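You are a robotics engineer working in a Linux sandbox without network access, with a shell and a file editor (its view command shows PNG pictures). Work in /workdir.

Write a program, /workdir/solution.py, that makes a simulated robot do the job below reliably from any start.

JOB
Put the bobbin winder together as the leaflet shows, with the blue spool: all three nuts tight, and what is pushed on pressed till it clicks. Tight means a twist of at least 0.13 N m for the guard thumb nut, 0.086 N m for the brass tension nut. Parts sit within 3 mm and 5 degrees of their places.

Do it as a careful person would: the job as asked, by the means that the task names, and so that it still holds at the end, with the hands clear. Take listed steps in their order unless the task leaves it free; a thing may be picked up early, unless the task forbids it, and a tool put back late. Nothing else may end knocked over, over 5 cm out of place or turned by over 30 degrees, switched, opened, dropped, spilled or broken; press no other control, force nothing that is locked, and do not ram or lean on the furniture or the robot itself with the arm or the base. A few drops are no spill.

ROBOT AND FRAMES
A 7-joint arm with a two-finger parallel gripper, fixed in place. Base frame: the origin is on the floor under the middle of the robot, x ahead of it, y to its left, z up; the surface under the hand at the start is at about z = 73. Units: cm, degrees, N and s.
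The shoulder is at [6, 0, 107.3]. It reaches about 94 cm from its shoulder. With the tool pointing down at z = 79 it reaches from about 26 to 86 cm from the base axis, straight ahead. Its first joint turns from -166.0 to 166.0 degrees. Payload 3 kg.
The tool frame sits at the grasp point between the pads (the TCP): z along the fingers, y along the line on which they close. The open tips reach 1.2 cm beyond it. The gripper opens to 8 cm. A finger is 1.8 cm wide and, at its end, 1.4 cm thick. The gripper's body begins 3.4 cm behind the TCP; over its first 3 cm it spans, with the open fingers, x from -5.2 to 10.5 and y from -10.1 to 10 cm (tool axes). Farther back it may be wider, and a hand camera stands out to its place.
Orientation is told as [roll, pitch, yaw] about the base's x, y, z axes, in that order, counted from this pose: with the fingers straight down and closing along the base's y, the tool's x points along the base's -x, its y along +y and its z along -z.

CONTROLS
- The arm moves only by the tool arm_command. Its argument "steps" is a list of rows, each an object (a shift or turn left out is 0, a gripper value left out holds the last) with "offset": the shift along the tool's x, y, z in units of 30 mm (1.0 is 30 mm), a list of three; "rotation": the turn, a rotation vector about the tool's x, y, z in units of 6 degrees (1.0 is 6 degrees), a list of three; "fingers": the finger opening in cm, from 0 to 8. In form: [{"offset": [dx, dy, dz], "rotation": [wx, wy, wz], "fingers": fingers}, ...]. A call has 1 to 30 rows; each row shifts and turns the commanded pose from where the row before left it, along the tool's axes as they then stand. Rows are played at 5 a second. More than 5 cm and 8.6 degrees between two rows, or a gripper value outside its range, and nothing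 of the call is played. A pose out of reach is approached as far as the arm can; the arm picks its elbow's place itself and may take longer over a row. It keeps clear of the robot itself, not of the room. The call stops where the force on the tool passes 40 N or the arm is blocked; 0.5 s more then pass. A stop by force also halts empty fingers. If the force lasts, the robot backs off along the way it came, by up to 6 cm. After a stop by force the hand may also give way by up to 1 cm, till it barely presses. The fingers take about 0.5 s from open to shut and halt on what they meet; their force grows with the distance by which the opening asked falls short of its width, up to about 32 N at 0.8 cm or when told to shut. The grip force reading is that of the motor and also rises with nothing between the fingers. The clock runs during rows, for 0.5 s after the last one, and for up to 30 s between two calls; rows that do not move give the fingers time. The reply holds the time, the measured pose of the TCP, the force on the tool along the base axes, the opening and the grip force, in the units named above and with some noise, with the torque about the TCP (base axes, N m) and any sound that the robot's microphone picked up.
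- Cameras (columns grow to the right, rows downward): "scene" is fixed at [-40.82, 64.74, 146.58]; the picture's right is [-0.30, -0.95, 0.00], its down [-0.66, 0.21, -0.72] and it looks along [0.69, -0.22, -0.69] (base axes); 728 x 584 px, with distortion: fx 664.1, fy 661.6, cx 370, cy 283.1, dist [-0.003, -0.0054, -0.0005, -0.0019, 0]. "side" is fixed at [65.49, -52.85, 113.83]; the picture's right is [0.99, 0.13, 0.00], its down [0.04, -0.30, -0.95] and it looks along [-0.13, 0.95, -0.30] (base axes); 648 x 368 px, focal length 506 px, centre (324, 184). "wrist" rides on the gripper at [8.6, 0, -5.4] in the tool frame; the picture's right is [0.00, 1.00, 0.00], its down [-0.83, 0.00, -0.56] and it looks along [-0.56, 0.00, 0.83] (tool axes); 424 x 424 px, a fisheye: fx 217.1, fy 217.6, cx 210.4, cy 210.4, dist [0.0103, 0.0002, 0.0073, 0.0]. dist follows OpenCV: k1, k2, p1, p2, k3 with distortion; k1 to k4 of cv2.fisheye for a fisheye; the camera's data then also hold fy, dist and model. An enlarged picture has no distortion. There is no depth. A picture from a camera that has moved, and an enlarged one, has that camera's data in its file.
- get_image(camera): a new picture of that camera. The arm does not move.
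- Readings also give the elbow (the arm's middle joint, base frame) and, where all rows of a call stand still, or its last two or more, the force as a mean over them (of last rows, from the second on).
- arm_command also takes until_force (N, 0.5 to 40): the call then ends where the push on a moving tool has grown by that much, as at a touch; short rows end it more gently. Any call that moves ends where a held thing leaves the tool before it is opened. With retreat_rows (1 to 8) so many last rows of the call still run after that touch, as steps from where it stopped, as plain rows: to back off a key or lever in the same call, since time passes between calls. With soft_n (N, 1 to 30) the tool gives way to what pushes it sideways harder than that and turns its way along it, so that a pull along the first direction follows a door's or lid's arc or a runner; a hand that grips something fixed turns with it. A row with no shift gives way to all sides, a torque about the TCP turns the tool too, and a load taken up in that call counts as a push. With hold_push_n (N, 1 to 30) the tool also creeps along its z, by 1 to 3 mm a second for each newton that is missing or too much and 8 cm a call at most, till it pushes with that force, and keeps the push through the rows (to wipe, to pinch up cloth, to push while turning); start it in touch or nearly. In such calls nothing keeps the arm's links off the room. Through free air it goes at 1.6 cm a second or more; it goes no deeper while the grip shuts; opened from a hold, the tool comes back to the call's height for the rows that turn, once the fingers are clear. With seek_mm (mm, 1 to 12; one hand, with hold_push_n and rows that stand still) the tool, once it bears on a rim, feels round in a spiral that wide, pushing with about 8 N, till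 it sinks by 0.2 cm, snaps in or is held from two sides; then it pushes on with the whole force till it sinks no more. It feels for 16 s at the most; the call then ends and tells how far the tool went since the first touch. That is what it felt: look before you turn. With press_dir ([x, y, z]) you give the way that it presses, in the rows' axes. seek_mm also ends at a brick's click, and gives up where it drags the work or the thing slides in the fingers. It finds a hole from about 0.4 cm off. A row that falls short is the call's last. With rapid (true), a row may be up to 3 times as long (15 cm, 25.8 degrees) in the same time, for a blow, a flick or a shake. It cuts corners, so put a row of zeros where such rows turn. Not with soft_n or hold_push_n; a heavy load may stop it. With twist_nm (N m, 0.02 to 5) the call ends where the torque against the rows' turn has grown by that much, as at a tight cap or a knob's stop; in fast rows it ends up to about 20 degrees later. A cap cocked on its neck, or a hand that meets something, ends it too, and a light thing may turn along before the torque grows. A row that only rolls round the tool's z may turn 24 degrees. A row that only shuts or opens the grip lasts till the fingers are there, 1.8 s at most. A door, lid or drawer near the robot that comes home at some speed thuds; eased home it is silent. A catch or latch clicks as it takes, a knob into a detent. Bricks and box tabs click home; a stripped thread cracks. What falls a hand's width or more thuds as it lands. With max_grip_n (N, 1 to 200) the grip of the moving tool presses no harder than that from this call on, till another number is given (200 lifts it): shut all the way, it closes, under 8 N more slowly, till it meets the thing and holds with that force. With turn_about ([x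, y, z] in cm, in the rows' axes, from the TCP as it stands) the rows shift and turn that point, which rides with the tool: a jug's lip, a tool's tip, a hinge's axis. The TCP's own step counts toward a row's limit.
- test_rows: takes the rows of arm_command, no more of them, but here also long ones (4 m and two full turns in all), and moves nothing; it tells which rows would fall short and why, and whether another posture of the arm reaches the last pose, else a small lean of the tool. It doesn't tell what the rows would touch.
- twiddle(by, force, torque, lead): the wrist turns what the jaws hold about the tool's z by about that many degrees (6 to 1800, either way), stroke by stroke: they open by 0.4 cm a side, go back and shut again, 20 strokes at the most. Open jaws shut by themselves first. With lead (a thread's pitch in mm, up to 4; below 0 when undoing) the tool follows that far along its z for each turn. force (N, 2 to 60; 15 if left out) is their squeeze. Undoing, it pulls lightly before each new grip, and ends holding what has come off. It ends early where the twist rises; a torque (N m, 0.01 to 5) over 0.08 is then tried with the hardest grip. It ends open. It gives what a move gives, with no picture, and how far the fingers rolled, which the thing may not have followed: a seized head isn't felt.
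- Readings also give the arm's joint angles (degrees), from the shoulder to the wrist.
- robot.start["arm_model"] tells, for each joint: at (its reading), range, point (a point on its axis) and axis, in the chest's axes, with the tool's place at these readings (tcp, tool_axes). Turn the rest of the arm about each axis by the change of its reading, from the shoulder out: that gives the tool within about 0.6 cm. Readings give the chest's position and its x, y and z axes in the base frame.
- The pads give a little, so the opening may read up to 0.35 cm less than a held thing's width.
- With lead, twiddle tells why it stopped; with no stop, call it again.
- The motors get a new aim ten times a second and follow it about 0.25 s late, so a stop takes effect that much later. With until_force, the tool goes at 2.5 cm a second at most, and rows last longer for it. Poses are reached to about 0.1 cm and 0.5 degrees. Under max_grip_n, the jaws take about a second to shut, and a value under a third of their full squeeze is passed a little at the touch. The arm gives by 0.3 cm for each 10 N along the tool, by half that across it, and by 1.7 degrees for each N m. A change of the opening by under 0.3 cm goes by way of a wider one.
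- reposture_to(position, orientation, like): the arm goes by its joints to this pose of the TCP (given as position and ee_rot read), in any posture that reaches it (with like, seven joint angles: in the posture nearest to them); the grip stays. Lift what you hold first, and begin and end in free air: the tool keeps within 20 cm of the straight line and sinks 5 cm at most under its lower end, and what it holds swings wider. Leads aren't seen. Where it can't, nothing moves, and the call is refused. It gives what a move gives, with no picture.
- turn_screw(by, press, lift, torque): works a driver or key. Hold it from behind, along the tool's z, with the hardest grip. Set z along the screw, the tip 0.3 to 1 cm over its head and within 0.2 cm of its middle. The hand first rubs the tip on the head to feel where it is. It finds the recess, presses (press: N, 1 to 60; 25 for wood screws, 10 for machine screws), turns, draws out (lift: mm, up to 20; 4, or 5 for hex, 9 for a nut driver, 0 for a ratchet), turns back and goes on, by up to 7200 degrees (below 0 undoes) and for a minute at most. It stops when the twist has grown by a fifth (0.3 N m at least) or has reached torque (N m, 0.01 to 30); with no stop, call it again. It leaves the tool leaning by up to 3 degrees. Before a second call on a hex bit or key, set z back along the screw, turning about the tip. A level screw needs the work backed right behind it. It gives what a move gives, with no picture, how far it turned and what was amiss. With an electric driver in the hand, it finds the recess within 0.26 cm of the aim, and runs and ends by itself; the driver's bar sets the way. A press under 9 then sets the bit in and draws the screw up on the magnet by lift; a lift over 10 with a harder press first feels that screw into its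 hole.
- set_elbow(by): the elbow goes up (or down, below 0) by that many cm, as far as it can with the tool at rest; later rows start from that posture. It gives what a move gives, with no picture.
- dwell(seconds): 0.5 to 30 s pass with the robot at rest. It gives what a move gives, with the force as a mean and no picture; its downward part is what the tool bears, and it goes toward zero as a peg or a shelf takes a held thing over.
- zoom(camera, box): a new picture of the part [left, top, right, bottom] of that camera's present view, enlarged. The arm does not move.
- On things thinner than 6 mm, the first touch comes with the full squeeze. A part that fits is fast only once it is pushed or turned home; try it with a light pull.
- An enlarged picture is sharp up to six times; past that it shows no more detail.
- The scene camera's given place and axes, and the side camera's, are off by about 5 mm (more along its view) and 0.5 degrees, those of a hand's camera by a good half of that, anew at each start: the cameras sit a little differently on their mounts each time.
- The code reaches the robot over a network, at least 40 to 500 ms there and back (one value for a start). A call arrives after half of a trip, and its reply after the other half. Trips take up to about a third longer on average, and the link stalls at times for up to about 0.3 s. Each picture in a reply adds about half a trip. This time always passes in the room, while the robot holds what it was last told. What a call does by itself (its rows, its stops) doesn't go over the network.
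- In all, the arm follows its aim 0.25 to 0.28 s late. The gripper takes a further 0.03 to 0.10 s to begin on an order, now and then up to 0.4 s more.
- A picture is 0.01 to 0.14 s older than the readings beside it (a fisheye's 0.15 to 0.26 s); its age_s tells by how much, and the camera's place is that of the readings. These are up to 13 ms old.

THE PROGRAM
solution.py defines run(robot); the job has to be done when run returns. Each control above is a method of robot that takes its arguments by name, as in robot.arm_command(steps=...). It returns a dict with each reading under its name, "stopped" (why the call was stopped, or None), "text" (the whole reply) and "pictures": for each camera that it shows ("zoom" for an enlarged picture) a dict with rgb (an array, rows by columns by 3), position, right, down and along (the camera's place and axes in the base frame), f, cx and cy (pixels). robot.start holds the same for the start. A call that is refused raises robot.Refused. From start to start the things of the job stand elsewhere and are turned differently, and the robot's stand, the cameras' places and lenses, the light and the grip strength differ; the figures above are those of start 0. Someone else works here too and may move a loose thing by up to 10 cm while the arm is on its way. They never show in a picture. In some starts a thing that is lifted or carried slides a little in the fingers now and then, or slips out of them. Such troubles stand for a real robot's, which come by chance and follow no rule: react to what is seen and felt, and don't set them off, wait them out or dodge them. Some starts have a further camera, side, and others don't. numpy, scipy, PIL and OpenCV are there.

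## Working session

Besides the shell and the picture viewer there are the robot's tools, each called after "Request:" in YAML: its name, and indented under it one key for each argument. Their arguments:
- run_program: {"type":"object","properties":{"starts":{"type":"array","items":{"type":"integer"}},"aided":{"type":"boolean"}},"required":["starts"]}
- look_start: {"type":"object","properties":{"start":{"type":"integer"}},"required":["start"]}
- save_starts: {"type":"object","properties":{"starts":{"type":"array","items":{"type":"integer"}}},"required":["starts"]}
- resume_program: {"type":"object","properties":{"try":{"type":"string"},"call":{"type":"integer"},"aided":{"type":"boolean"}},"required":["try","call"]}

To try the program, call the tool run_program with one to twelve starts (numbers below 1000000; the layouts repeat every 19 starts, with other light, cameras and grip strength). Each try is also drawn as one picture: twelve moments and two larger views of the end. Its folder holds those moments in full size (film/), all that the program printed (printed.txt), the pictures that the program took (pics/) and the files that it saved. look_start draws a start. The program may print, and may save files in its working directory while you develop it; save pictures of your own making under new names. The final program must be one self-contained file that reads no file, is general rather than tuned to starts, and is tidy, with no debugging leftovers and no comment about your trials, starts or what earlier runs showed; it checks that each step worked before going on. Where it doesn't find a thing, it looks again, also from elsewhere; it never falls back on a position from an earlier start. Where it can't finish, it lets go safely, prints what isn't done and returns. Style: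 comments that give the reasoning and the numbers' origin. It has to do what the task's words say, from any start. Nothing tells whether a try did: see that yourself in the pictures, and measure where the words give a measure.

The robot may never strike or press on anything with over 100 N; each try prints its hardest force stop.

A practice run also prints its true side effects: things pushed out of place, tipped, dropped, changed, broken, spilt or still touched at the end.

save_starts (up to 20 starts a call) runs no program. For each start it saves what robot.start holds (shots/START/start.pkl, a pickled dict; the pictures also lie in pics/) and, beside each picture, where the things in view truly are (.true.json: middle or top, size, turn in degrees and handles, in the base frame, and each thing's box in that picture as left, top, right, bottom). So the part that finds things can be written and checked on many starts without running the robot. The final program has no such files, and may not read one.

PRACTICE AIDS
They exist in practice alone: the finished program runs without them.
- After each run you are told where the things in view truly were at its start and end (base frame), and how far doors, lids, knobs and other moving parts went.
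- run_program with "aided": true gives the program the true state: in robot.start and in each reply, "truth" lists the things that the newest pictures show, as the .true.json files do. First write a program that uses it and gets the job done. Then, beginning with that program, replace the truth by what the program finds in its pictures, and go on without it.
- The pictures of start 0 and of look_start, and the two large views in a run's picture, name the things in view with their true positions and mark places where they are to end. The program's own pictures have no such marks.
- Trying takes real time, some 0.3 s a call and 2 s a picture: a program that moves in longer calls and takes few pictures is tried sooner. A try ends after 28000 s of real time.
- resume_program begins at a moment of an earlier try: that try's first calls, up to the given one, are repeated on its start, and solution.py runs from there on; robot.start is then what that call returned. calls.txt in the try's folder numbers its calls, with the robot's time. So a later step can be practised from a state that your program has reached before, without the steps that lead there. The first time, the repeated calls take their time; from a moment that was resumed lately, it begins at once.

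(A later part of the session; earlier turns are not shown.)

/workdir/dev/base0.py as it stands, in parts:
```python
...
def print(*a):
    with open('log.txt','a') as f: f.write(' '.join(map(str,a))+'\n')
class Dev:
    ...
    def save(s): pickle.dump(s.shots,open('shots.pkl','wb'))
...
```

Request:
run_program:
  starts: [245,246,247,248,249,250,251,252,253,254,255]

```text
start 245: the program ran to its end; ended at 1716 s after 866 calls; force stops 0; side effects: none; picture: runs/042_start245/film.png
truly, at the start (base frame, cm): bobbin winder body middle [52.4, 56.2, 77.1], turned -37.0 degrees; drive wheel middle [45.3, 40.3, 74.9], turned 173.0 degrees; wheel guard middle [83.0, 20.1, 74.7], turned -148.0 degrees; tension disc middle [25.0, 56.8, 74.8], turned -45.0 degrees; tension disc middle [20.7, 61.0, 74.8], turned -45.0 degrees; tension spring middle [23.3, 76.4, 74.5], turned -164.0 degrees; felt pad middle [24.6, 70.6, 74.8], turned -45.0 degrees; tall blue spool middle [14.8, 73.5, 76.4], turned 156.0 degrees; motor pulley middle [70.1, 33.2, 74.4], turned -34.0 degrees; guard thumb nut middle [79.1, 7.2, 73.6], turned -97.0 degrees; guard thumb nut middle [82.1, 32.7, 74.4], turned -76.0 degrees; empty bobbin middle [64.7, 8.5, 73.5], turned 48.0 degrees; speed knob middle [47.6, 29.8, 73.9], turned 23.0 degrees; thread guide post middle [75.9, 23.1, 74.4], turned 110.0 degrees; brass tension nut middle [35.2, 51.5, 73.6], turned 5.0 degrees; spool pin middle [31.0, 64.2, 78.6], turned -45.0 degrees
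truly, at the end (base frame, cm): bobbin winder body middle [52.4, 56.2, 77.1], turned -37.0 degrees; drive wheel middle [59.1, 54.9, 79.3], turned -180.0 degrees; wheel guard middle [58.4, 55.4, 78.1], turned -38.0 degrees; tension disc middle [45.1, 56.5, 78.2], turned -62.0 degrees; tension disc middle [45.1, 56.4, 78.6], turned -82.0 degrees; tension spring middle [45.1, 56.5, 79.5], turned 141.0 degrees; felt pad middle [47.5, 63.8, 79.7], turned -67.0 degrees; tall blue spool middle [47.5, 63.9, 82.5], turned 119.0 degrees; motor pulley middle [56.2, 57.0, 78.0], turned 33.0 degrees; guard thumb nut middle [62.4, 52.4, 79.7], turned -94.0 degrees; guard thumb nut middle [54.3, 58.6, 79.7], turned -144.0 degrees; empty bobbin middle [59.1, 54.9, 80.6], turned 101.0 degrees; speed knob middle [55.9, 48.3, 78.3], turned 46.0 degrees; thread guide post middle [50.1, 52.3, 79.7], turned 144.0 degrees; brass tension nut middle [45.1, 56.5, 80.8], turned 1.0 degrees; spool pin middle [47.5, 63.8, 81.9], turned -67.0 degrees
An attempt at the guide post failed: the guide post cannot be brought to its place as it is held.
An attempt at the spool cap failed: the spool cap slipped out.
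The bobbin winder is put together.

start 246: the program ran to its end; ended at 1576 s after 811 calls; force stops 0; side effects: none; picture: runs/042_start246/film.png
truly, at the start (base frame, cm): bobbin winder body middle [46.2, 44.7, 77.1], turned -44.0 degrees; drive wheel middle [65.7, 8.7, 75.7], turned 55.0 degrees; wheel guard middle [76.4, 22.0, 74.7], turned -143.0 degrees; tension disc middle [19.9, 47.0, 74.8], turned -44.0 degrees; tension disc middle [15.5, 51.1, 74.8], turned -44.0 degrees; tension spring middle [44.0, 26.5, 73.7], turned 149.0 degrees; felt pad middle [19.3, 60.7, 74.8], turned -44.0 degrees; tall blue spool middle [2.5, 59.8, 76.4], turned -132.0 degrees; motor pulley middle [72.1, 12.8, 74.4], turned -67.0 degrees; guard thumb nut middle [50.1, 56.4, 73.6], turned 92.0 degrees; guard thumb nut middle [71.7, 1.6, 73.8], turned -101.0 degrees; empty bobbin middle [41.3, 22.1, 73.5], turned -42.0 degrees; speed knob middle [79.0, 33.9, 73.9], turned -94.0 degrees; thread guide post middle [60.8, 12.3, 74.4], turned 169.0 degrees; brass tension nut middle [26.8, 74.7, 74.4], turned 135.0 degrees; spool pin middle [25.7, 54.5, 78.6], turned -44.0 degrees
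truly, at the end (base frame, cm): bobbin winder body middle [46.2, 44.6, 77.1], turned -44.0 degrees; drive wheel middle [52.7, 42.5, 79.3], turned 82.0 degrees; wheel guard middle [52.0, 43.2, 78.1], turned -44.0 degrees; tension disc middle [39.1, 45.8, 78.2], turned -39.0 degrees; tension disc middle [39.1, 45.9, 78.6], turned -74.0 degrees; tension spring middle [39.1, 45.9, 79.5], turned -165.0 degrees; felt pad middle [42.2, 52.8, 79.7], turned -59.0 degrees; tall blue spool middle [42.3, 52.9, 82.5], turned -161.0 degrees; motor pulley middle [50.1, 45.0, 78.0], turned 10.0 degrees; guard thumb nut middle [48.3, 46.8, 79.7], turned 105.0 degrees; guard thumb nut middle [55.6, 39.7, 79.7], turned 33.0 degrees; empty bobbin middle [52.7, 42.5, 80.6], turned 3.0 degrees; speed knob middle [48.7, 36.4, 78.3], turned -34.0 degrees; thread guide post middle [43.4, 41.1, 79.7], turned 135.0 degrees; brass tension nut middle [39.0, 45.8, 80.8], turned 168.0 degrees; spool pin middle [42.3, 52.8, 81.9], turned -59.0 degrees
The bobbin winder is put together.

start 247: the program ran to its end; ended at 1711 s after 890 calls; force stops 0; side effects: none; picture: runs/042_start247/film.png
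truly, at the start (base frame, cm): bobbin winder body middle [46.3, 46.0, 77.1], turned -31.0 degrees; drive wheel middle [83.7, 14.5, 74.9], turned -79.0 degrees; wheel guard middle [76.4, 40.1, 74.7], turned -144.0 degrees; tension disc middle [24.0, 56.0, 74.8], turned -49.0 degrees; tension disc middle [20.1, 60.5, 74.8], turned -49.0 degrees; tension spring middle [3.2, 78.7, 73.7], turned -179.0 degrees; felt pad middle [24.6, 69.8, 74.8], turned -49.0 degrees; tall blue spool middle [32.1, 54.5, 74.7], turned -138.0 degrees; motor pulley middle [50.7, 21.1, 73.6], turned 162.0 degrees; guard thumb nut middle [62.2, 37.4, 74.4], turned -87.0 degrees; guard thumb nut middle [62.8, 18.8, 74.4], turned -62.0 degrees; empty bobbin middle [76.0, 20.4, 74.3], turned 70.0 degrees; speed knob middle [48.4, 25.3, 73.9], turned -116.0 degrees; thread guide post middle [58.0, 13.6, 75.4], turned 7.0 degrees; brass tension nut middle [11.3, 63.1, 74.0], turned -176.0 degrees; spool pin middle [30.5, 63.0, 78.6], turned -49.0 degrees
truly, at the end (base frame, cm): bobbin winder body middle [46.1, 45.9, 77.1], turned -31.0 degrees; drive wheel middle [52.8, 45.4, 79.3], turned 13.0 degrees; wheel guard middle [51.9, 45.8, 78.1], turned -31.0 degrees; tension disc middle [38.8, 45.5, 78.2], turned -54.0 degrees; tension disc middle [38.8, 45.4, 78.6], turned -117.0 degrees; tension spring middle [38.8, 45.5, 79.5], turned -178.0 degrees; felt pad middle [40.4, 52.9, 79.7], turned -66.0 degrees; tall blue spool middle [40.4, 53.0, 82.5], turned 147.0 degrees; motor pulley middle [49.8, 47.2, 78.0], turned -125.0 degrees; guard thumb nut middle [47.7, 48.5, 79.7], turned -136.0 degrees; guard thumb nut middle [56.4, 43.2, 79.7], turned -72.0 degrees; empty bobbin middle [52.8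, 45.4, 80.6], turned 115.0 degrees; speed knob middle [50.3, 38.4, 78.3], turned -56.0 degrees; thread guide post middle [44.2, 41.8, 79.7], turned -31.0 degrees; brass tension nut middle [38.8, 45.5, 80.8], turned 61.0 degrees; spool pin middle [40.4, 53.0, 81.9], turned -64.0 degrees
An attempt at the drive wheel failed: the drive wheel is not where it was.
An attempt at the brass nut failed: the brass nut slipped out.
An attempt at the brass nut failed: the brass nut slipped out.
The bobbin winder is put together.

start 248: the program ran to its end; ended at 1235 s after 730 calls; force stops 0; side effects: none; picture: runs/042_start248/film.png
truly, at the start (base frame, cm): bobbin winder body middle [31.5, 45.8, 77.1], turned 54.0 degrees; drive wheel middle [56.1, 33.7, 75.7], turned -57.0 degrees; wheel guard middle [71.8, 28.7, 74.5], turned 42.0 degrees; tension disc middle [3.9, 55.4, 74.8], turned -46.0 degrees; tension disc middle [-0.3, 59.7, 74.8], turned -46.0 degrees; tension spring middle [14.6, 46.7, 73.7], turned -113.0 degrees; felt pad middle [3.7, 69.2, 74.8], turned -46.0 degrees; tall blue spool middle [19.2, 59.3, 74.6], turned 47.0 degrees; motor pulley middle [34.6, 24.3, 74.4], turned 128.0 degrees; guard thumb nut middle [63.0, 45.5, 73.6], turned -62.0 degrees; guard thumb nut middle [61.9, 29.0, 74.4], turned 166.0 degrees; empty bobbin middle [48.7, 5.1, 74.0], turned 95.0 degrees; speed knob middle [44.9, 39.2, 73.9], turned -64.0 degrees; thread guide post middle [32.4, 26.7, 75.4], turned 134.0 degrees; brass tension nut middle [21.7, 54.6, 73.6], turned -104.0 degrees; spool pin middle [10.0, 62.7, 78.6], turned -46.0 degrees
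truly, at the end (base frame, cm): bobbin winder body middle [31.5, 45.8, 77.1], turned 54.0 degrees; drive wheel middle [32.7, 52.5, 79.3], turned -18.0 degrees; wheel guard middle [32.0, 51.8, 78.1], turned 54.0 degrees; tension disc middle [31.3, 38.5, 78.2], turned -58.0 degrees; tension disc middle [31.3, 38.5, 78.6], turned -82.0 degrees; tension spring middle [31.3, 38.6, 79.5], turned -136.0 degrees; felt pad middle [24.1, 40.9, 79.7], turned -52.0 degrees; tall blue spool middle [24.0, 40.8, 82.5], turned -86.0 degrees; guard thumb nut middle [29.1, 47.6, 79.7], turned -69.0 degrees; guard thumb nut middle [35.1, 55.8, 79.7], turned 177.0 degrees; empty bobbin middle [32.7, 52.5, 80.6], turned 159.0 degrees; speed knob middle [39.3, 49.4, 78.3], turned -86.0 degrees; thread guide post middle [35.4, 43.6, 79.7], turned 53.0 degrees; brass tension nut middle [31.3, 38.5, 80.8], turned 8.0 degrees; spool pin middle [24.1, 40.8, 81.9], turned -67.0 degrees; spool cap middle [24.1, 40.8, 85.9], turned -146.0 degrees
The bobbin winder is put together.

start 249: the program ran to its end; ended at 1357 s after 737 calls; force stops 0; side effects: none; picture: runs/042_start249/film.png
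truly, at the start (base frame, cm): bobbin winder body middle [37.0, 32.8, 77.1], turned -130.0 degrees; drive wheel middle [68.7, 30.2, 75.4], turned -53.0 degrees; wheel guard middle [57.0, 25.0, 74.7], turned 13.0 degrees; tension disc middle [14.4, 46.2, 74.8], turned -45.0 degrees; tension disc middle [10.1, 50.4, 74.8], turned -45.0 degrees; tension spring middle [25.0, 40.6, 73.7], turned 123.0 degrees; felt pad middle [14.0, 60.0, 74.8], turned -45.0 degrees; tall blue spool middle [9.4, 81.8, 75.6], turned 129.0 degrees; motor pulley middle [56.9, 1.4, 74.4], turned 173.0 degrees; guard thumb nut middle [79.7, 28.4, 73.6], turned 173.0 degrees; guard thumb nut middle [43.6, 55.1, 73.6], turned -69.0 degrees; empty bobbin middle [59.8, 39.6, 73.5], turned 76.0 degrees; speed knob middle [52.3, 6.2, 74.7], turned 143.0 degrees; thread guide post middle [69.7, 21.4, 74.4], turned -30.0 degrees; brass tension nut middle [30.3, 62.2, 74.4], turned 70.0 degrees; spool pin middle [20.4, 53.6, 78.6], turned -45.0 degrees
truly, at the end (base frame, cm): bobbin winder body middle [37.0, 32.8, 77.1], turned -130.0 degrees; drive wheel middle [35.3, 26.2, 79.3], turned -17.0 degrees; wheel guard middle [36.0, 27.0, 78.1], turned -130.0 degrees; tension disc middle [37.6, 40.0, 78.2], turned -41.0 degrees; tension disc middle [37.6, 40.0, 78.6], turned -86.0 degrees; tension spring middle [37.6, 40.0, 79.5], turned 113.0 degrees; felt pad middle [44.8, 37.4, 79.7], turned -85.0 degrees; tall blue spool middle [44.8, 37.3, 82.5], turned 120.0 degrees; motor pulley middle [37.7, 28.9, 78.0], turned 177.0 degrees; guard thumb nut middle [32.7, 23.0, 79.7], turned -76.0 degrees; guard thumb nut middle [39.3, 30.8, 79.7], turned -65.0 degrees; empty bobbin middle [35.3, 26.2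, 80.6], turned 96.0 degrees; speed knob middle [28.9, 29.7, 78.3], turned 177.0 degrees; thread guide post middle [33.2, 35.3, 79.7], turned 50.0 degrees; brass tension nut middle [37.6, 40.1, 80.8], turned 38.0 degrees; spool pin middle [44.8, 37.3, 81.9], turned -71.0 degrees
The bobbin winder is put together.

start 250: the program ran to its end; ended at 1187 s after 714 calls; force stops 0; side effects: none; picture: runs/042_start250/film.png
truly, at the start (base frame, cm): bobbin winder body middle [31.7, 49.7, 77.1], turned -134.0 degrees; drive wheel middle [63.5, 13.4, 75.7], turned -104.0 degrees; wheel guard middle [78.7, 35.3, 74.5], turned -118.0 degrees; tension disc middle [17.9, 56.8, 74.8], turned -45.0 degrees; tension disc middle [13.6, 61.0, 74.8], turned -45.0 degrees; tension spring middle [35.4, 71.4, 74.5], turned -76.0 degrees; felt pad middle [17.5, 70.6, 74.8], turned -45.0 degrees; tall blue spool middle [4.0, 84.1, 75.6], turned -53.0 degrees; motor pulley middle [51.6, 47.6, 73.6], turned -1.0 degrees; guard thumb nut middle [54.9, 43.7, 73.6], turned 138.0 degrees; guard thumb nut middle [54.6, 28.0, 74.4], turned -69.0 degrees; empty bobbin middle [37.5, 31.5, 73.5], turned 164.0 degrees; speed knob middle [51.3, 13.8, 73.9], turned -77.0 degrees; thread guide post middle [45.0, 33.8, 75.4], turned -146.0 degrees; brass tension nut middle [7.0, 65.8, 74.4], turned -122.0 degrees; spool pin middle [23.9, 64.2, 78.6], turned -45.0 degrees
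truly, at the end (base frame, cm): bobbin winder body middle [31.5, 49.8, 77.1], turned -134.0 degrees; drive wheel middle [29.5, 43.3, 79.3], turned -59.0 degrees; wheel guard middle [30.2, 43.9, 78.1], turned -134.0 degrees; tension disc middle [32.7, 57.0, 78.2], turned -61.0 degrees; tension disc middle [32.7, 57.0, 78.6], turned -90.0 degrees; tension spring middle [32.7, 57.1, 79.5], turned -94.0 degrees; felt pad middle [39.5, 53.9, 79.7], turned -59.0 degrees; tall blue spool middle [39.6, 53.9, 82.5], turned -36.0 degrees; motor pulley middle [32.0, 45.9, 78.0], turned -65.0 degrees; guard thumb nut middle [33.7, 47.7, 79.7], turned 121.0 degrees; guard thumb nut middle [26.7, 40.3, 79.7], turned -108.0 degrees; empty bobbin middle [29.5, 43.3, 80.6], turned -180.0 degrees; speed knob middle [23.3, 47.2, 78.3], turned -46.0 degrees; thread guide post middle [27.9, 52.5, 79.7], turned -133.0 degrees; brass tension nut middle [32.6, 57.0, 80.8], turned 175.0 degrees; spool pin middle [39.6, 53.9, 81.9], turned -59.0 degrees
An attempt at the wheel guard failed: the wheel guard slipped out.
The bobbin winder is put together.

start 251: the program ran to its end; ended at 1237 s after 778 calls; force stops 0; side effects: none; picture: runs/042_start251/film.png
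truly, at the start (base frame, cm): bobbin winder body middle [48.7, 40.1, 77.1], turned -54.0 degrees; drive wheel middle [92.1, 23.7, 75.7], turned 24.0 degrees; wheel guard middle [73.3, 37.5, 74.7], turned -25.0 degrees; tension disc middle [30.1, 54.9, 74.8], turned -36.0 degrees; tension disc middle [25.2, 58.4, 74.8], turned -36.0 degrees; tension spring middle [49.9, 63.8, 73.7], turned 52.0 degrees; felt pad middle [27.6, 68.4, 74.8], turned -36.0 degrees; tall blue spool middle [11.9, 65.1, 76.4], turned -103.0 degrees; motor pulley middle [68.3, 19.3, 74.4], turned 26.0 degrees; guard thumb nut middle [77.8, 19.8, 74.4], turned -72.0 degrees; guard thumb nut middle [63.3, 57.7, 73.6], turned -127.0 degrees; empty bobbin middle [85.2, 31.9, 74.0], turned 131.0 degrees; speed knob middle [79.1, 12.9, 74.7], turned 59.0 degrees; thread guide post middle [76.0, 15.9, 74.4], turned -87.0 degrees; brass tension nut middle [40.9, 55.4, 73.6], turned 18.0 degrees; spool pin middle [34.9, 63.1, 78.6], turned -36.0 degrees
truly, at the end (base frame, cm): bobbin winder body middle [48.7, 40.0, 77.1], turned -54.0 degrees; drive wheel middle [54.7, 36.9, 79.3], turned -32.0 degrees; wheel guard middle [54.2, 37.6, 78.1], turned -54.0 degrees; tension disc middle [41.8, 42.3, 78.2], turned -45.0 degrees; tension disc middle [41.8, 42.3, 78.6], turned -30.0 degrees; tension spring middle [41.8, 42.3, 79.5], turned 26.0 degrees; felt pad middle [46.1, 48.7, 79.7], turned -60.0 degrees; tall blue spool middle [46.2, 48.7, 82.5], turned -142.0 degrees; motor pulley middle [52.6, 39.7, 78.0], turned 93.0 degrees; guard thumb nut middle [57.1, 33.5, 79.7], turned -84.0 degrees; guard thumb nut middle [51.1, 41.8, 79.7], turned -122.0 degrees; empty bobbin middle [54.7, 36.9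, 80.6], turned 7.0 degrees; speed knob middle [49.7, 31.5, 78.3], turned 80.0 degrees; thread guide post middle [45.4, 37.0, 79.7], turned 125.0 degrees; brass tension nut middle [41.8, 42.4, 80.8], turned -14.0 degrees; spool pin middle [46.2, 48.7, 81.9], turned -43.0 degrees
An attempt at the bobbin failed: the bobbin lies otherwise than it seemed to.
An attempt at the bobbin failed: the bobbin cannot be brought to its place as it is held.
The bobbin winder is put together.

start 252: the program ran to its end; ended at 1412 s after 765 calls; force stops 0; side effects: none; picture: runs/042_start252/film.png
truly, at the start (base frame, cm): bobbin winder body middle [53.6, 30.2, 77.1], turned -89.0 degrees; drive wheel middle [41.5, 19.5, 74.9], turned 22.0 degrees; wheel guard middle [61.7, 9.1, 74.7], turned 22.0 degrees; tension disc middle [40.9, 53.8, 74.8], turned -94.0 degrees; tension disc middle [41.4, 59.8, 74.8], turned -94.0 degrees; tension spring middle [66.3, 62.4, 74.5], turned -16.0 degrees; felt pad middle [51.1, 63.1, 74.8], turned -94.0 degrees; tall blue spool middle [65.9, 55.5, 76.4], turned -141.0 degrees; motor pulley middle [51.9, -11.5, 74.4], turned -176.0 degrees; guard thumb nut middle [62.5, -14.9, 73.6], turned -175.0 degrees; guard thumb nut middle [57.8, -1.9, 74.4], turned -58.0 degrees; empty bobbin middle [39.2, 34.6, 73.5], turned -35.0 degrees; speed knob middle [74.2, -8.0, 73.9], turned -131.0 degrees; thread guide post middle [62.8, -4.2, 74.4], turned -117.0 degrees; brass tension nut middle [59.5, 62.4, 74.4], turned 135.0 degrees; spool pin middle [50.5, 54.1, 78.6], turned -94.0 degrees
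truly, at the end (base frame, cm): bobbin winder body middle [53.6, 30.1, 77.1], turned -90.0 degrees; drive wheel middle [56.6, 24.1, 79.3], turned 67.0 degrees; wheel guard middle [56.6, 25.0, 78.1], turned -90.0 degrees; tension disc middle [49.4, 36.1, 78.2], turned -122.0 degrees; tension disc middle [49.3, 36.1, 78.6], turned -111.0 degrees; tension spring middle [49.3, 36.1, 79.5], turned -149.0 degrees; felt pad middle [56.6, 38.7, 79.7], turned -94.0 degrees; tall blue spool middle [56.6, 38.8, 82.5], turned -113.0 degrees; motor pulley middle [56.6, 27.6, 78.0], turned -115.0 degrees; guard thumb nut middle [56.6, 19.9, 79.7], turned -177.0 degrees; guard thumb nut middle [56.6, 30.1, 79.7], turned -28.0 degrees; empty bobbin middle [56.6, 24.1, 80.6], turned 26.0 degrees; speed knob middle [49.4, 22.6, 78.3], turned -115.0 degrees; thread guide post middle [49.1, 29.6, 79.7], turned 90.0 degrees; brass tension nut middle [49.3, 36.1, 80.8], turned 130.0 degrees; spool pin middle [56.6, 38.7, 81.9], turned -111.0 degrees
The bobbin winder is put together.

start 253: the program ran to its end; ended at 1282 s after 721 calls; force stops 0; side effects: none; picture: runs/042_start253/film.png
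truly, at the start (base frame, cm): bobbin winder body middle [52.5, 44.1, 77.1], turned -48.0 degrees; drive wheel middle [47.7, 28.2, 74.9], turned -170.0 degrees; wheel guard middle [83.7, 30.0, 74.5], turned 73.0 degrees; tension disc middle [28.5, 46.2, 74.8], turned -45.0 degrees; tension disc middle [24.3, 50.4, 74.8], turned -45.0 degrees; tension spring middle [35.4, 62.2, 74.5], turned 49.0 degrees; felt pad middle [28.1, 60.0, 74.8], turned -45.0 degrees; tall blue spool middle [33.1, 48.6, 76.4], turned 55.0 degrees; motor pulley middle [58.8, 25.1, 73.6], turned 75.0 degrees; guard thumb nut middle [59.1, 13.1, 74.4], turned 178.0 degrees; guard thumb nut middle [67.3, 44.6, 73.6], turned 24.0 degrees; empty bobbin middle [60.5, 17.9, 74.3], turned -125.0 degrees; speed knob middle [87.3, 9.5, 74.7], turned -141.0 degrees; thread guide post middle [75.2, 9.2, 74.4], turned -176.0 degrees; brass tension nut middle [18.3, 47.3, 73.6], turned -157.0 degrees; spool pin middle [34.5, 53.6, 78.6], turned -45.0 degrees
truly, at the end (base frame, cm): bobbin winder body middle [52.5, 43.9, 77.1], turned -49.0 degrees; drive wheel middle [58.8, 41.3, 79.3], turned -158.0 degrees; wheel guard middle [58.2, 42.2, 78.1], turned -49.0 degrees; tension disc middle [45.4, 45.7, 78.2], turned -148.0 degrees; tension disc middle [45.4, 45.7, 78.6], turned -79.0 degrees; tension spring middle [45.4, 45.7, 79.5], turned 32.0 degrees; felt pad middle [49.1, 52.4, 79.7], turned -64.0 degrees; tall blue spool middle [49.1, 52.4, 82.5], turned 52.0 degrees; motor pulley middle [56.4, 44.1, 78.0], turned 132.0 degrees; guard thumb nut middle [61.5, 38.3, 79.7], turned 172.0 degrees; guard thumb nut middle [54.8, 45.9, 79.7], turned 15.0 degrees; empty bobbin middle [58.8, 41.3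, 80.6], turned -99.0 degrees; speed knob middle [54.3, 35.5, 78.3], turned -55.0 degrees; thread guide post middle [49.5, 40.6, 79.7], turned 130.0 degrees; brass tension nut middle [45.4, 45.7, 80.8], turned -138.0 degrees; spool pin middle [49.2, 52.3, 81.9], turned -49.0 degrees
The bobbin winder is put together.

start 254: the program ran to its end; ended at 1672 s after 850 calls; force stops 0; side effects: none; picture: runs/042_start254/film.png
truly, at the start (base frame, cm): bobbin winder body middle [38.2, 39.5, 77.1], turned 31.0 degrees; drive wheel middle [68.6, 29.3, 75.7], turned -156.0 degrees; wheel guard middle [78.3, 9.9, 73.9], turned 43.0 degrees; tension disc middle [14.7, 52.3, 74.8], turned -45.0 degrees; tension disc middle [10.4, 56.6, 74.8], turned -45.0 degrees; tension spring middle [37.1, 81.2, 73.7], turned 1.0 degrees; felt pad middle [14.3, 66.1, 74.8], turned -45.0 degrees; tall blue spool middle [35.8, 72.5, 74.7], turned 138.0 degrees; motor pulley middle [58.9, 20.6, 74.4], turned 159.0 degrees; guard thumb nut middle [56.4, 30.0, 74.4], turned 131.0 degrees; guard thumb nut middle [63.4, -1.3, 73.6], turned 74.0 degrees; empty bobbin middle [61.4, 33.2, 74.3], turned -29.0 degrees; speed knob middle [75.1, 23.9, 74.7], turned -112.0 degrees; thread guide post middle [55.8, 37.1, 74.4], turned -89.0 degrees; brass tension nut middle [17.5, 69.7, 74.4], turned 40.0 degrees; spool pin middle [20.7, 59.8, 78.6], turned -45.0 degrees
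truly, at the end (base frame, cm): bobbin winder body middle [38.2, 39.4, 77.1], turned 31.0 degrees; drive wheel middle [41.8, 45.2, 79.3], turned -141.0 degrees; wheel guard middle [40.9, 44.7, 78.1], turned 31.0 degrees; tension disc middle [35.2, 32.7, 78.2], turned -81.0 degrees; tension disc middle [35.2, 32.7, 78.6], turned -65.0 degrees; tension spring middle [35.3, 32.8, 79.5], turned -176.0 degrees; felt pad middle [29.3, 37.7, 79.7], turned -59.0 degrees; tall blue spool middle [29.4, 37.6, 82.5], turned 61.0 degrees; motor pulley middle [38.7, 43.3, 78.0], turned 131.0 degrees; guard thumb nut middle [36.6, 42.0, 79.7], turned 121.0 degrees; guard thumb nut middle [45.3, 47.3, 79.7], turned 88.0 degrees; empty bobbin middle [41.8, 45.2, 80.6], turned -29.0 degrees; speed knob middle [46.8, 39.7, 78.3], turned -66.0 degrees; thread guide post middle [40.9, 35.8, 79.7], turned -150.0 degrees; brass tension nut middle [35.2, 32.7, 80.8], turned 57.0 degrees; spool pin middle [29.4, 37.6, 81.9], turned -58.0 degrees
An attempt at the guide post failed: the guide post cannot be brought to its place as it is held.
An attempt at the spring failed: the spring lies otherwise than it seemed to.
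The bobbin winder is put together.

start 255: the program ran to its end; ended at 1535 s after 872 calls; force stops 0; side effects: none; picture: runs/042_start255/film.png
truly, at the start (base frame, cm): bobbin winder body middle [43.0, 42.2, 77.1], turned -136.0 degrees; drive wheel middle [47.8, 24.6, 75.7], turned 62.0 degrees; wheel guard middle [84.0, 25.7, 73.9], turned 64.0 degrees; tension disc middle [14.6, 53.5, 74.8], turned -45.0 degrees; tension disc middle [10.3, 57.7, 74.8], turned -45.0 degrees; tension spring middle [22.9, 36.7, 73.7], turned -53.0 degrees; felt pad middle [14.1, 67.3, 74.8], turned -45.0 degrees; tall blue spool middle [33.1, 67.8, 76.4], turned 20.0 degrees; motor pulley middle [21.2, 46.9, 73.6], turned 45.0 degrees; guard thumb nut middle [24.0, 43.9, 73.6], turned -100.0 degrees; guard thumb nut middle [33.9, 56.2, 73.6], turned -117.0 degrees; empty bobbin middle [73.3, 43.0, 73.5], turned 81.0 degrees; speed knob middle [69.2, 16.4, 74.7], turned 65.0 degrees; thread guide post middle [55.0, 31.3, 74.4], turned -174.0 degrees; brass tension nut middle [-2.4, 68.8, 74.4], turned -9.0 degrees; spool pin middle [20.5, 61.0, 78.6], turned -45.0 degrees
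truly, at the end (base frame, cm): bobbin winder body middle [42.7, 42.1, 77.1], turned -136.0 degrees; drive wheel middle [40.5, 35.8, 79.3], turned 74.0 degrees; wheel guard middle [41.1, 36.4, 78.1], turned -136.0 degrees; tension disc middle [44.2, 49.3, 78.2], turned -62.0 degrees; tension disc middle [44.2, 49.4, 78.6], turned -91.0 degrees; tension spring middle [44.1, 49.3, 79.5], turned 4.0 degrees; felt pad middle [51.0, 45.9, 79.7], turned -68.0 degrees; tall blue spool middle [51.0, 45.9, 82.5], turned -16.0 degrees; motor pulley middle [43.0, 38.2, 78.0], turned -29.0 degrees; guard thumb nut middle [37.5, 32.9, 79.7], turned -130.0 degrees; guard thumb nut middle [44.8, 40.0, 79.7], turned -163.0 degrees; empty bobbin middle [40.5, 35.8, 80.6], turned 152.0 degrees; speed knob middle [34.4, 40.0, 78.3], turned 94.0 degrees; thread guide post middle [39.3, 45.0, 79.7], turned -136.0 degrees; brass tension nut middle [44.1, 49.3, 80.8], turned -81.0 degrees; spool pin middle [51.0, 45.9, 81.9], turned -68.0 degrees
An attempt at the wheel guard failed: the wheel guard is not on its pin.
An attempt at the guide post failed: the guide post slipped out.
The bobbin winder is put together.
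```

```bash
cd /workdir && cmp solution.py dev/old/final_042.py && echo same && wc -l solution.py && python3 -m py_compile solution.py && ls runs | tail -15 && ls runs/042_start245 runs/042_start245/film && ls runs/042_start245/pics | tail -8
```

```text
same
2730 solution.py
039_start201
040_start201
041_start201
042_start245
042_start246
042_start247
042_start248
042_start249
042_start250
042_start251
042_start252
042_start253
042_start254
042_start255
rooms
runs/042_start245:
calls.txt
film
film.png
pics
printed.txt
solution.py

runs/042_start245/film:
00_0s.png
01_55s.png
02_104s.png
03_176s.png
04_267s.png
05_420s.png
06_581s.png
07_843s.png
08_991s.png
09_1221s.png
10_1433s.png
11_1716s.png
912_zoom.json
912_zoom.png
914_zoom.json
914_zoom.png
915_zoom.json
915_zoom.png
927_zoom.json
927_zoom.png
```

```bash
cd /workdir && grep -nE "open\(|pickle|truth|imwrite|\.save\(|np\.load|start [0-9]|trial|earlier run" solution.py | head -20; for d in runs/042_start*/; do echo "== $d"; tail -n 8 $d/printed.txt; done
```

```text
== runs/042_start245/
An attempt at the guide post failed: the guide post cannot be brought to its place as it is held.
An attempt at the spool cap failed: the spool cap slipped out.
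The bobbin winder is put together.
== runs/042_start246/
The bobbin winder is put together.
== runs/042_start247/
An attempt at the drive wheel failed: the drive wheel is not where it was.
An attempt at the brass nut failed: the brass nut slipped out.
An attempt at the brass nut failed: the brass nut slipped out.
The bobbin winder is put together.
== runs/042_start248/
The bobbin winder is put together.
== runs/042_start249/
The bobbin winder is put together.
== runs/042_start250/
An attempt at the wheel guard failed: the wheel guard slipped out.
The bobbin winder is put together.
== runs/042_start251/
An attempt at the bobbin failed: the bobbin lies otherwise than it seemed to.
An attempt at the bobbin failed: the bobbin cannot be brought to its place as it is held.
The bobbin winder is put together.
== runs/042_start252/
The bobbin winder is put together.
== runs/042_start253/
The bobbin winder is put together.
== runs/042_start254/
An attempt at the guide post failed: the guide post cannot be brought to its place as it is held.
An attempt at the spring failed: the spring lies otherwise than it seemed to.
The bobbin winder is put together.
== runs/042_start255/
An attempt at the wheel guard failed: the wheel guard is not on its pin.
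An attempt at the guide post failed: the guide post slipped out.
The bobbin winder is put together.
```

```bash
cd /workdir && python3 - <<'E'
import glob, os
from PIL import Image, ImageDraw
ds=sorted(glob.glob('runs/042_start*'))
W,H=480,385
M=Image.new('RGB',(W*4,H*3),'white')
Z=Image.new('RGB',(400*4,400*3),'white')
for i,d in enumerate(ds):
    f=glob.glob(d+'/film/11_*.png')[0]
    im=Image.open(f).convert('RGB'); print(d,im.size,end=' ')
    im.thumbnail((W,H)); ImageDraw.Draw(im).text((4,4),d[-3:],fill='red')
    M.paste(im,((i%4)*W,(i//4)*H))
    zs=sorted(glob.glob(d+'/pics/*_zoom.png'),key=lambda p:int(os.path.basename(p).split('_')[0]))
    print(zs[-1] if zs else None)
    if zs:
        z=Image.open(zs[-1]).convert('RGB'); z.thumbnail((400,400)); ImageDraw.Draw(z).text((4,4),d[-3:],fill='red')
        Z.paste(z,((i%4)*400,(i//4)*400))
M.save('/tmp/end_film.png'); Z.save('/tmp/end_zoom.png')
E
```

```text
runs/042_start245 (640, 400) runs/042_start245/pics/927_zoom.png
runs/042_start246 (640, 400) runs/042_start246/pics/871_zoom.png
runs/042_start247 (640, 400) runs/042_start247/pics/951_zoom.png
runs/042_start248 (640, 400) runs/042_start248/pics/785_zoom.png
runs/042_start249 (640, 400) runs/042_start249/pics/793_zoom.png
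runs/042_start250 (640, 400) runs/042_start250/pics/767_zoom.png
runs/042_start251 (640, 400) runs/042_start251/pics/834_zoom.png
runs/042_start252 (640, 400) runs/042_start252/pics/821_zoom.png
runs/042_start253 (640, 400) runs/042_start253/pics/775_zoom.png
runs/042_start254 (640, 400) runs/042_start254/pics/911_zoom.png
runs/042_start255 (640, 400) runs/042_start255/pics/929_zoom.png
```

View /tmp/end_film.png

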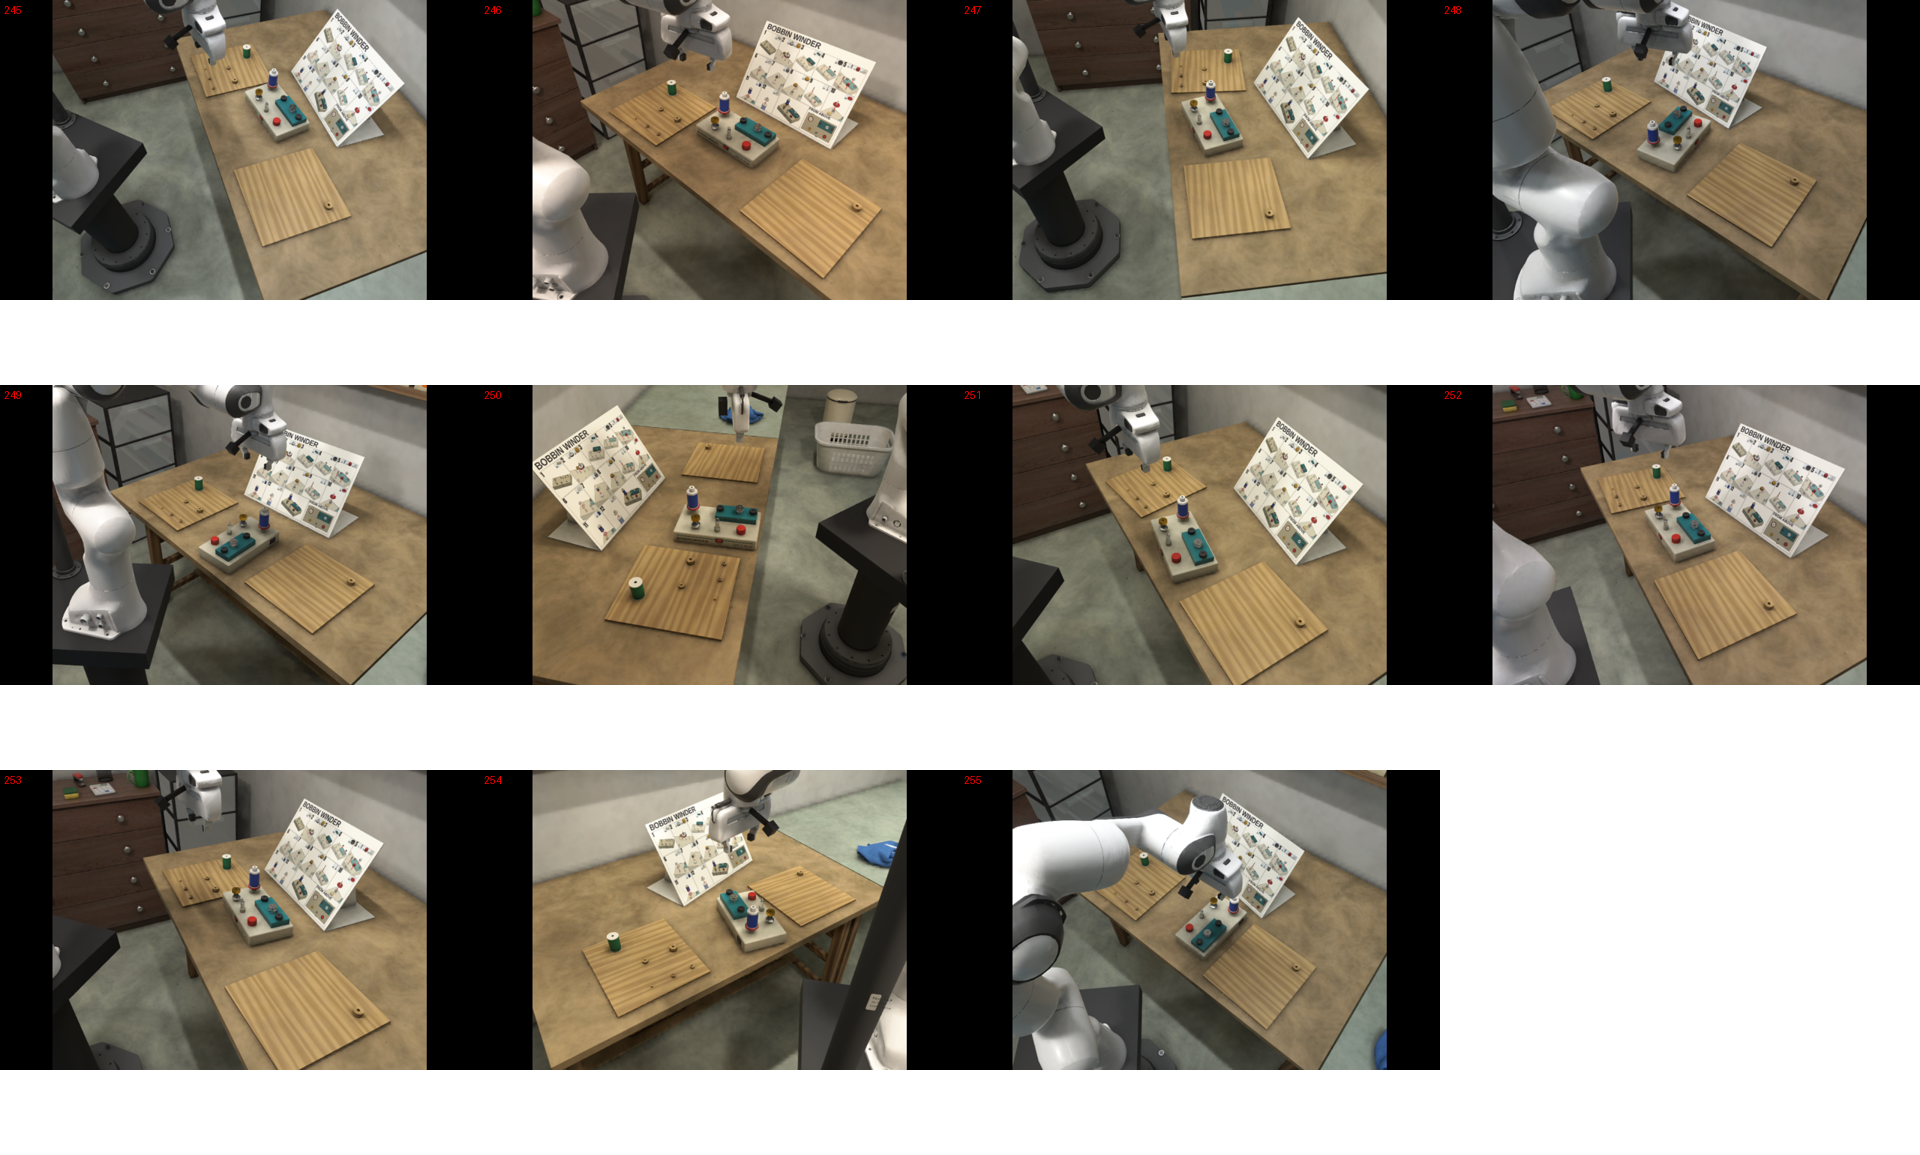

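View /tmp/end_zoom.png

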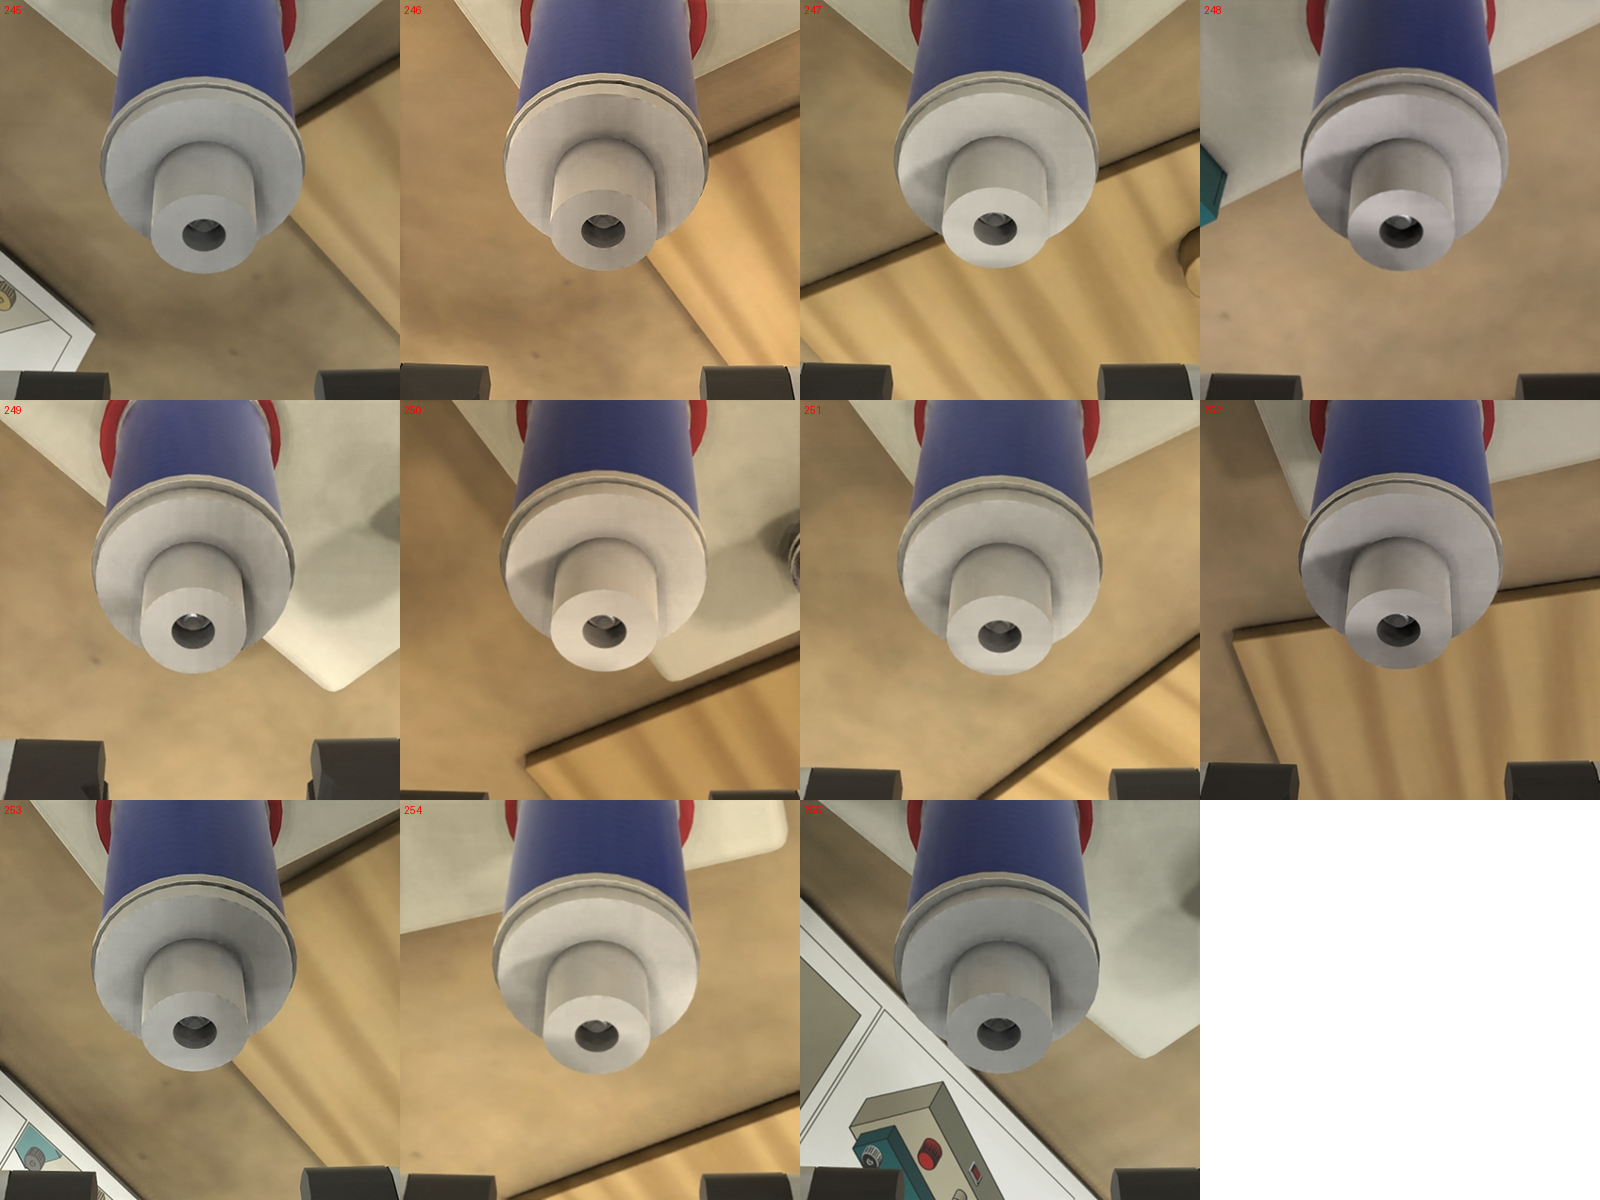

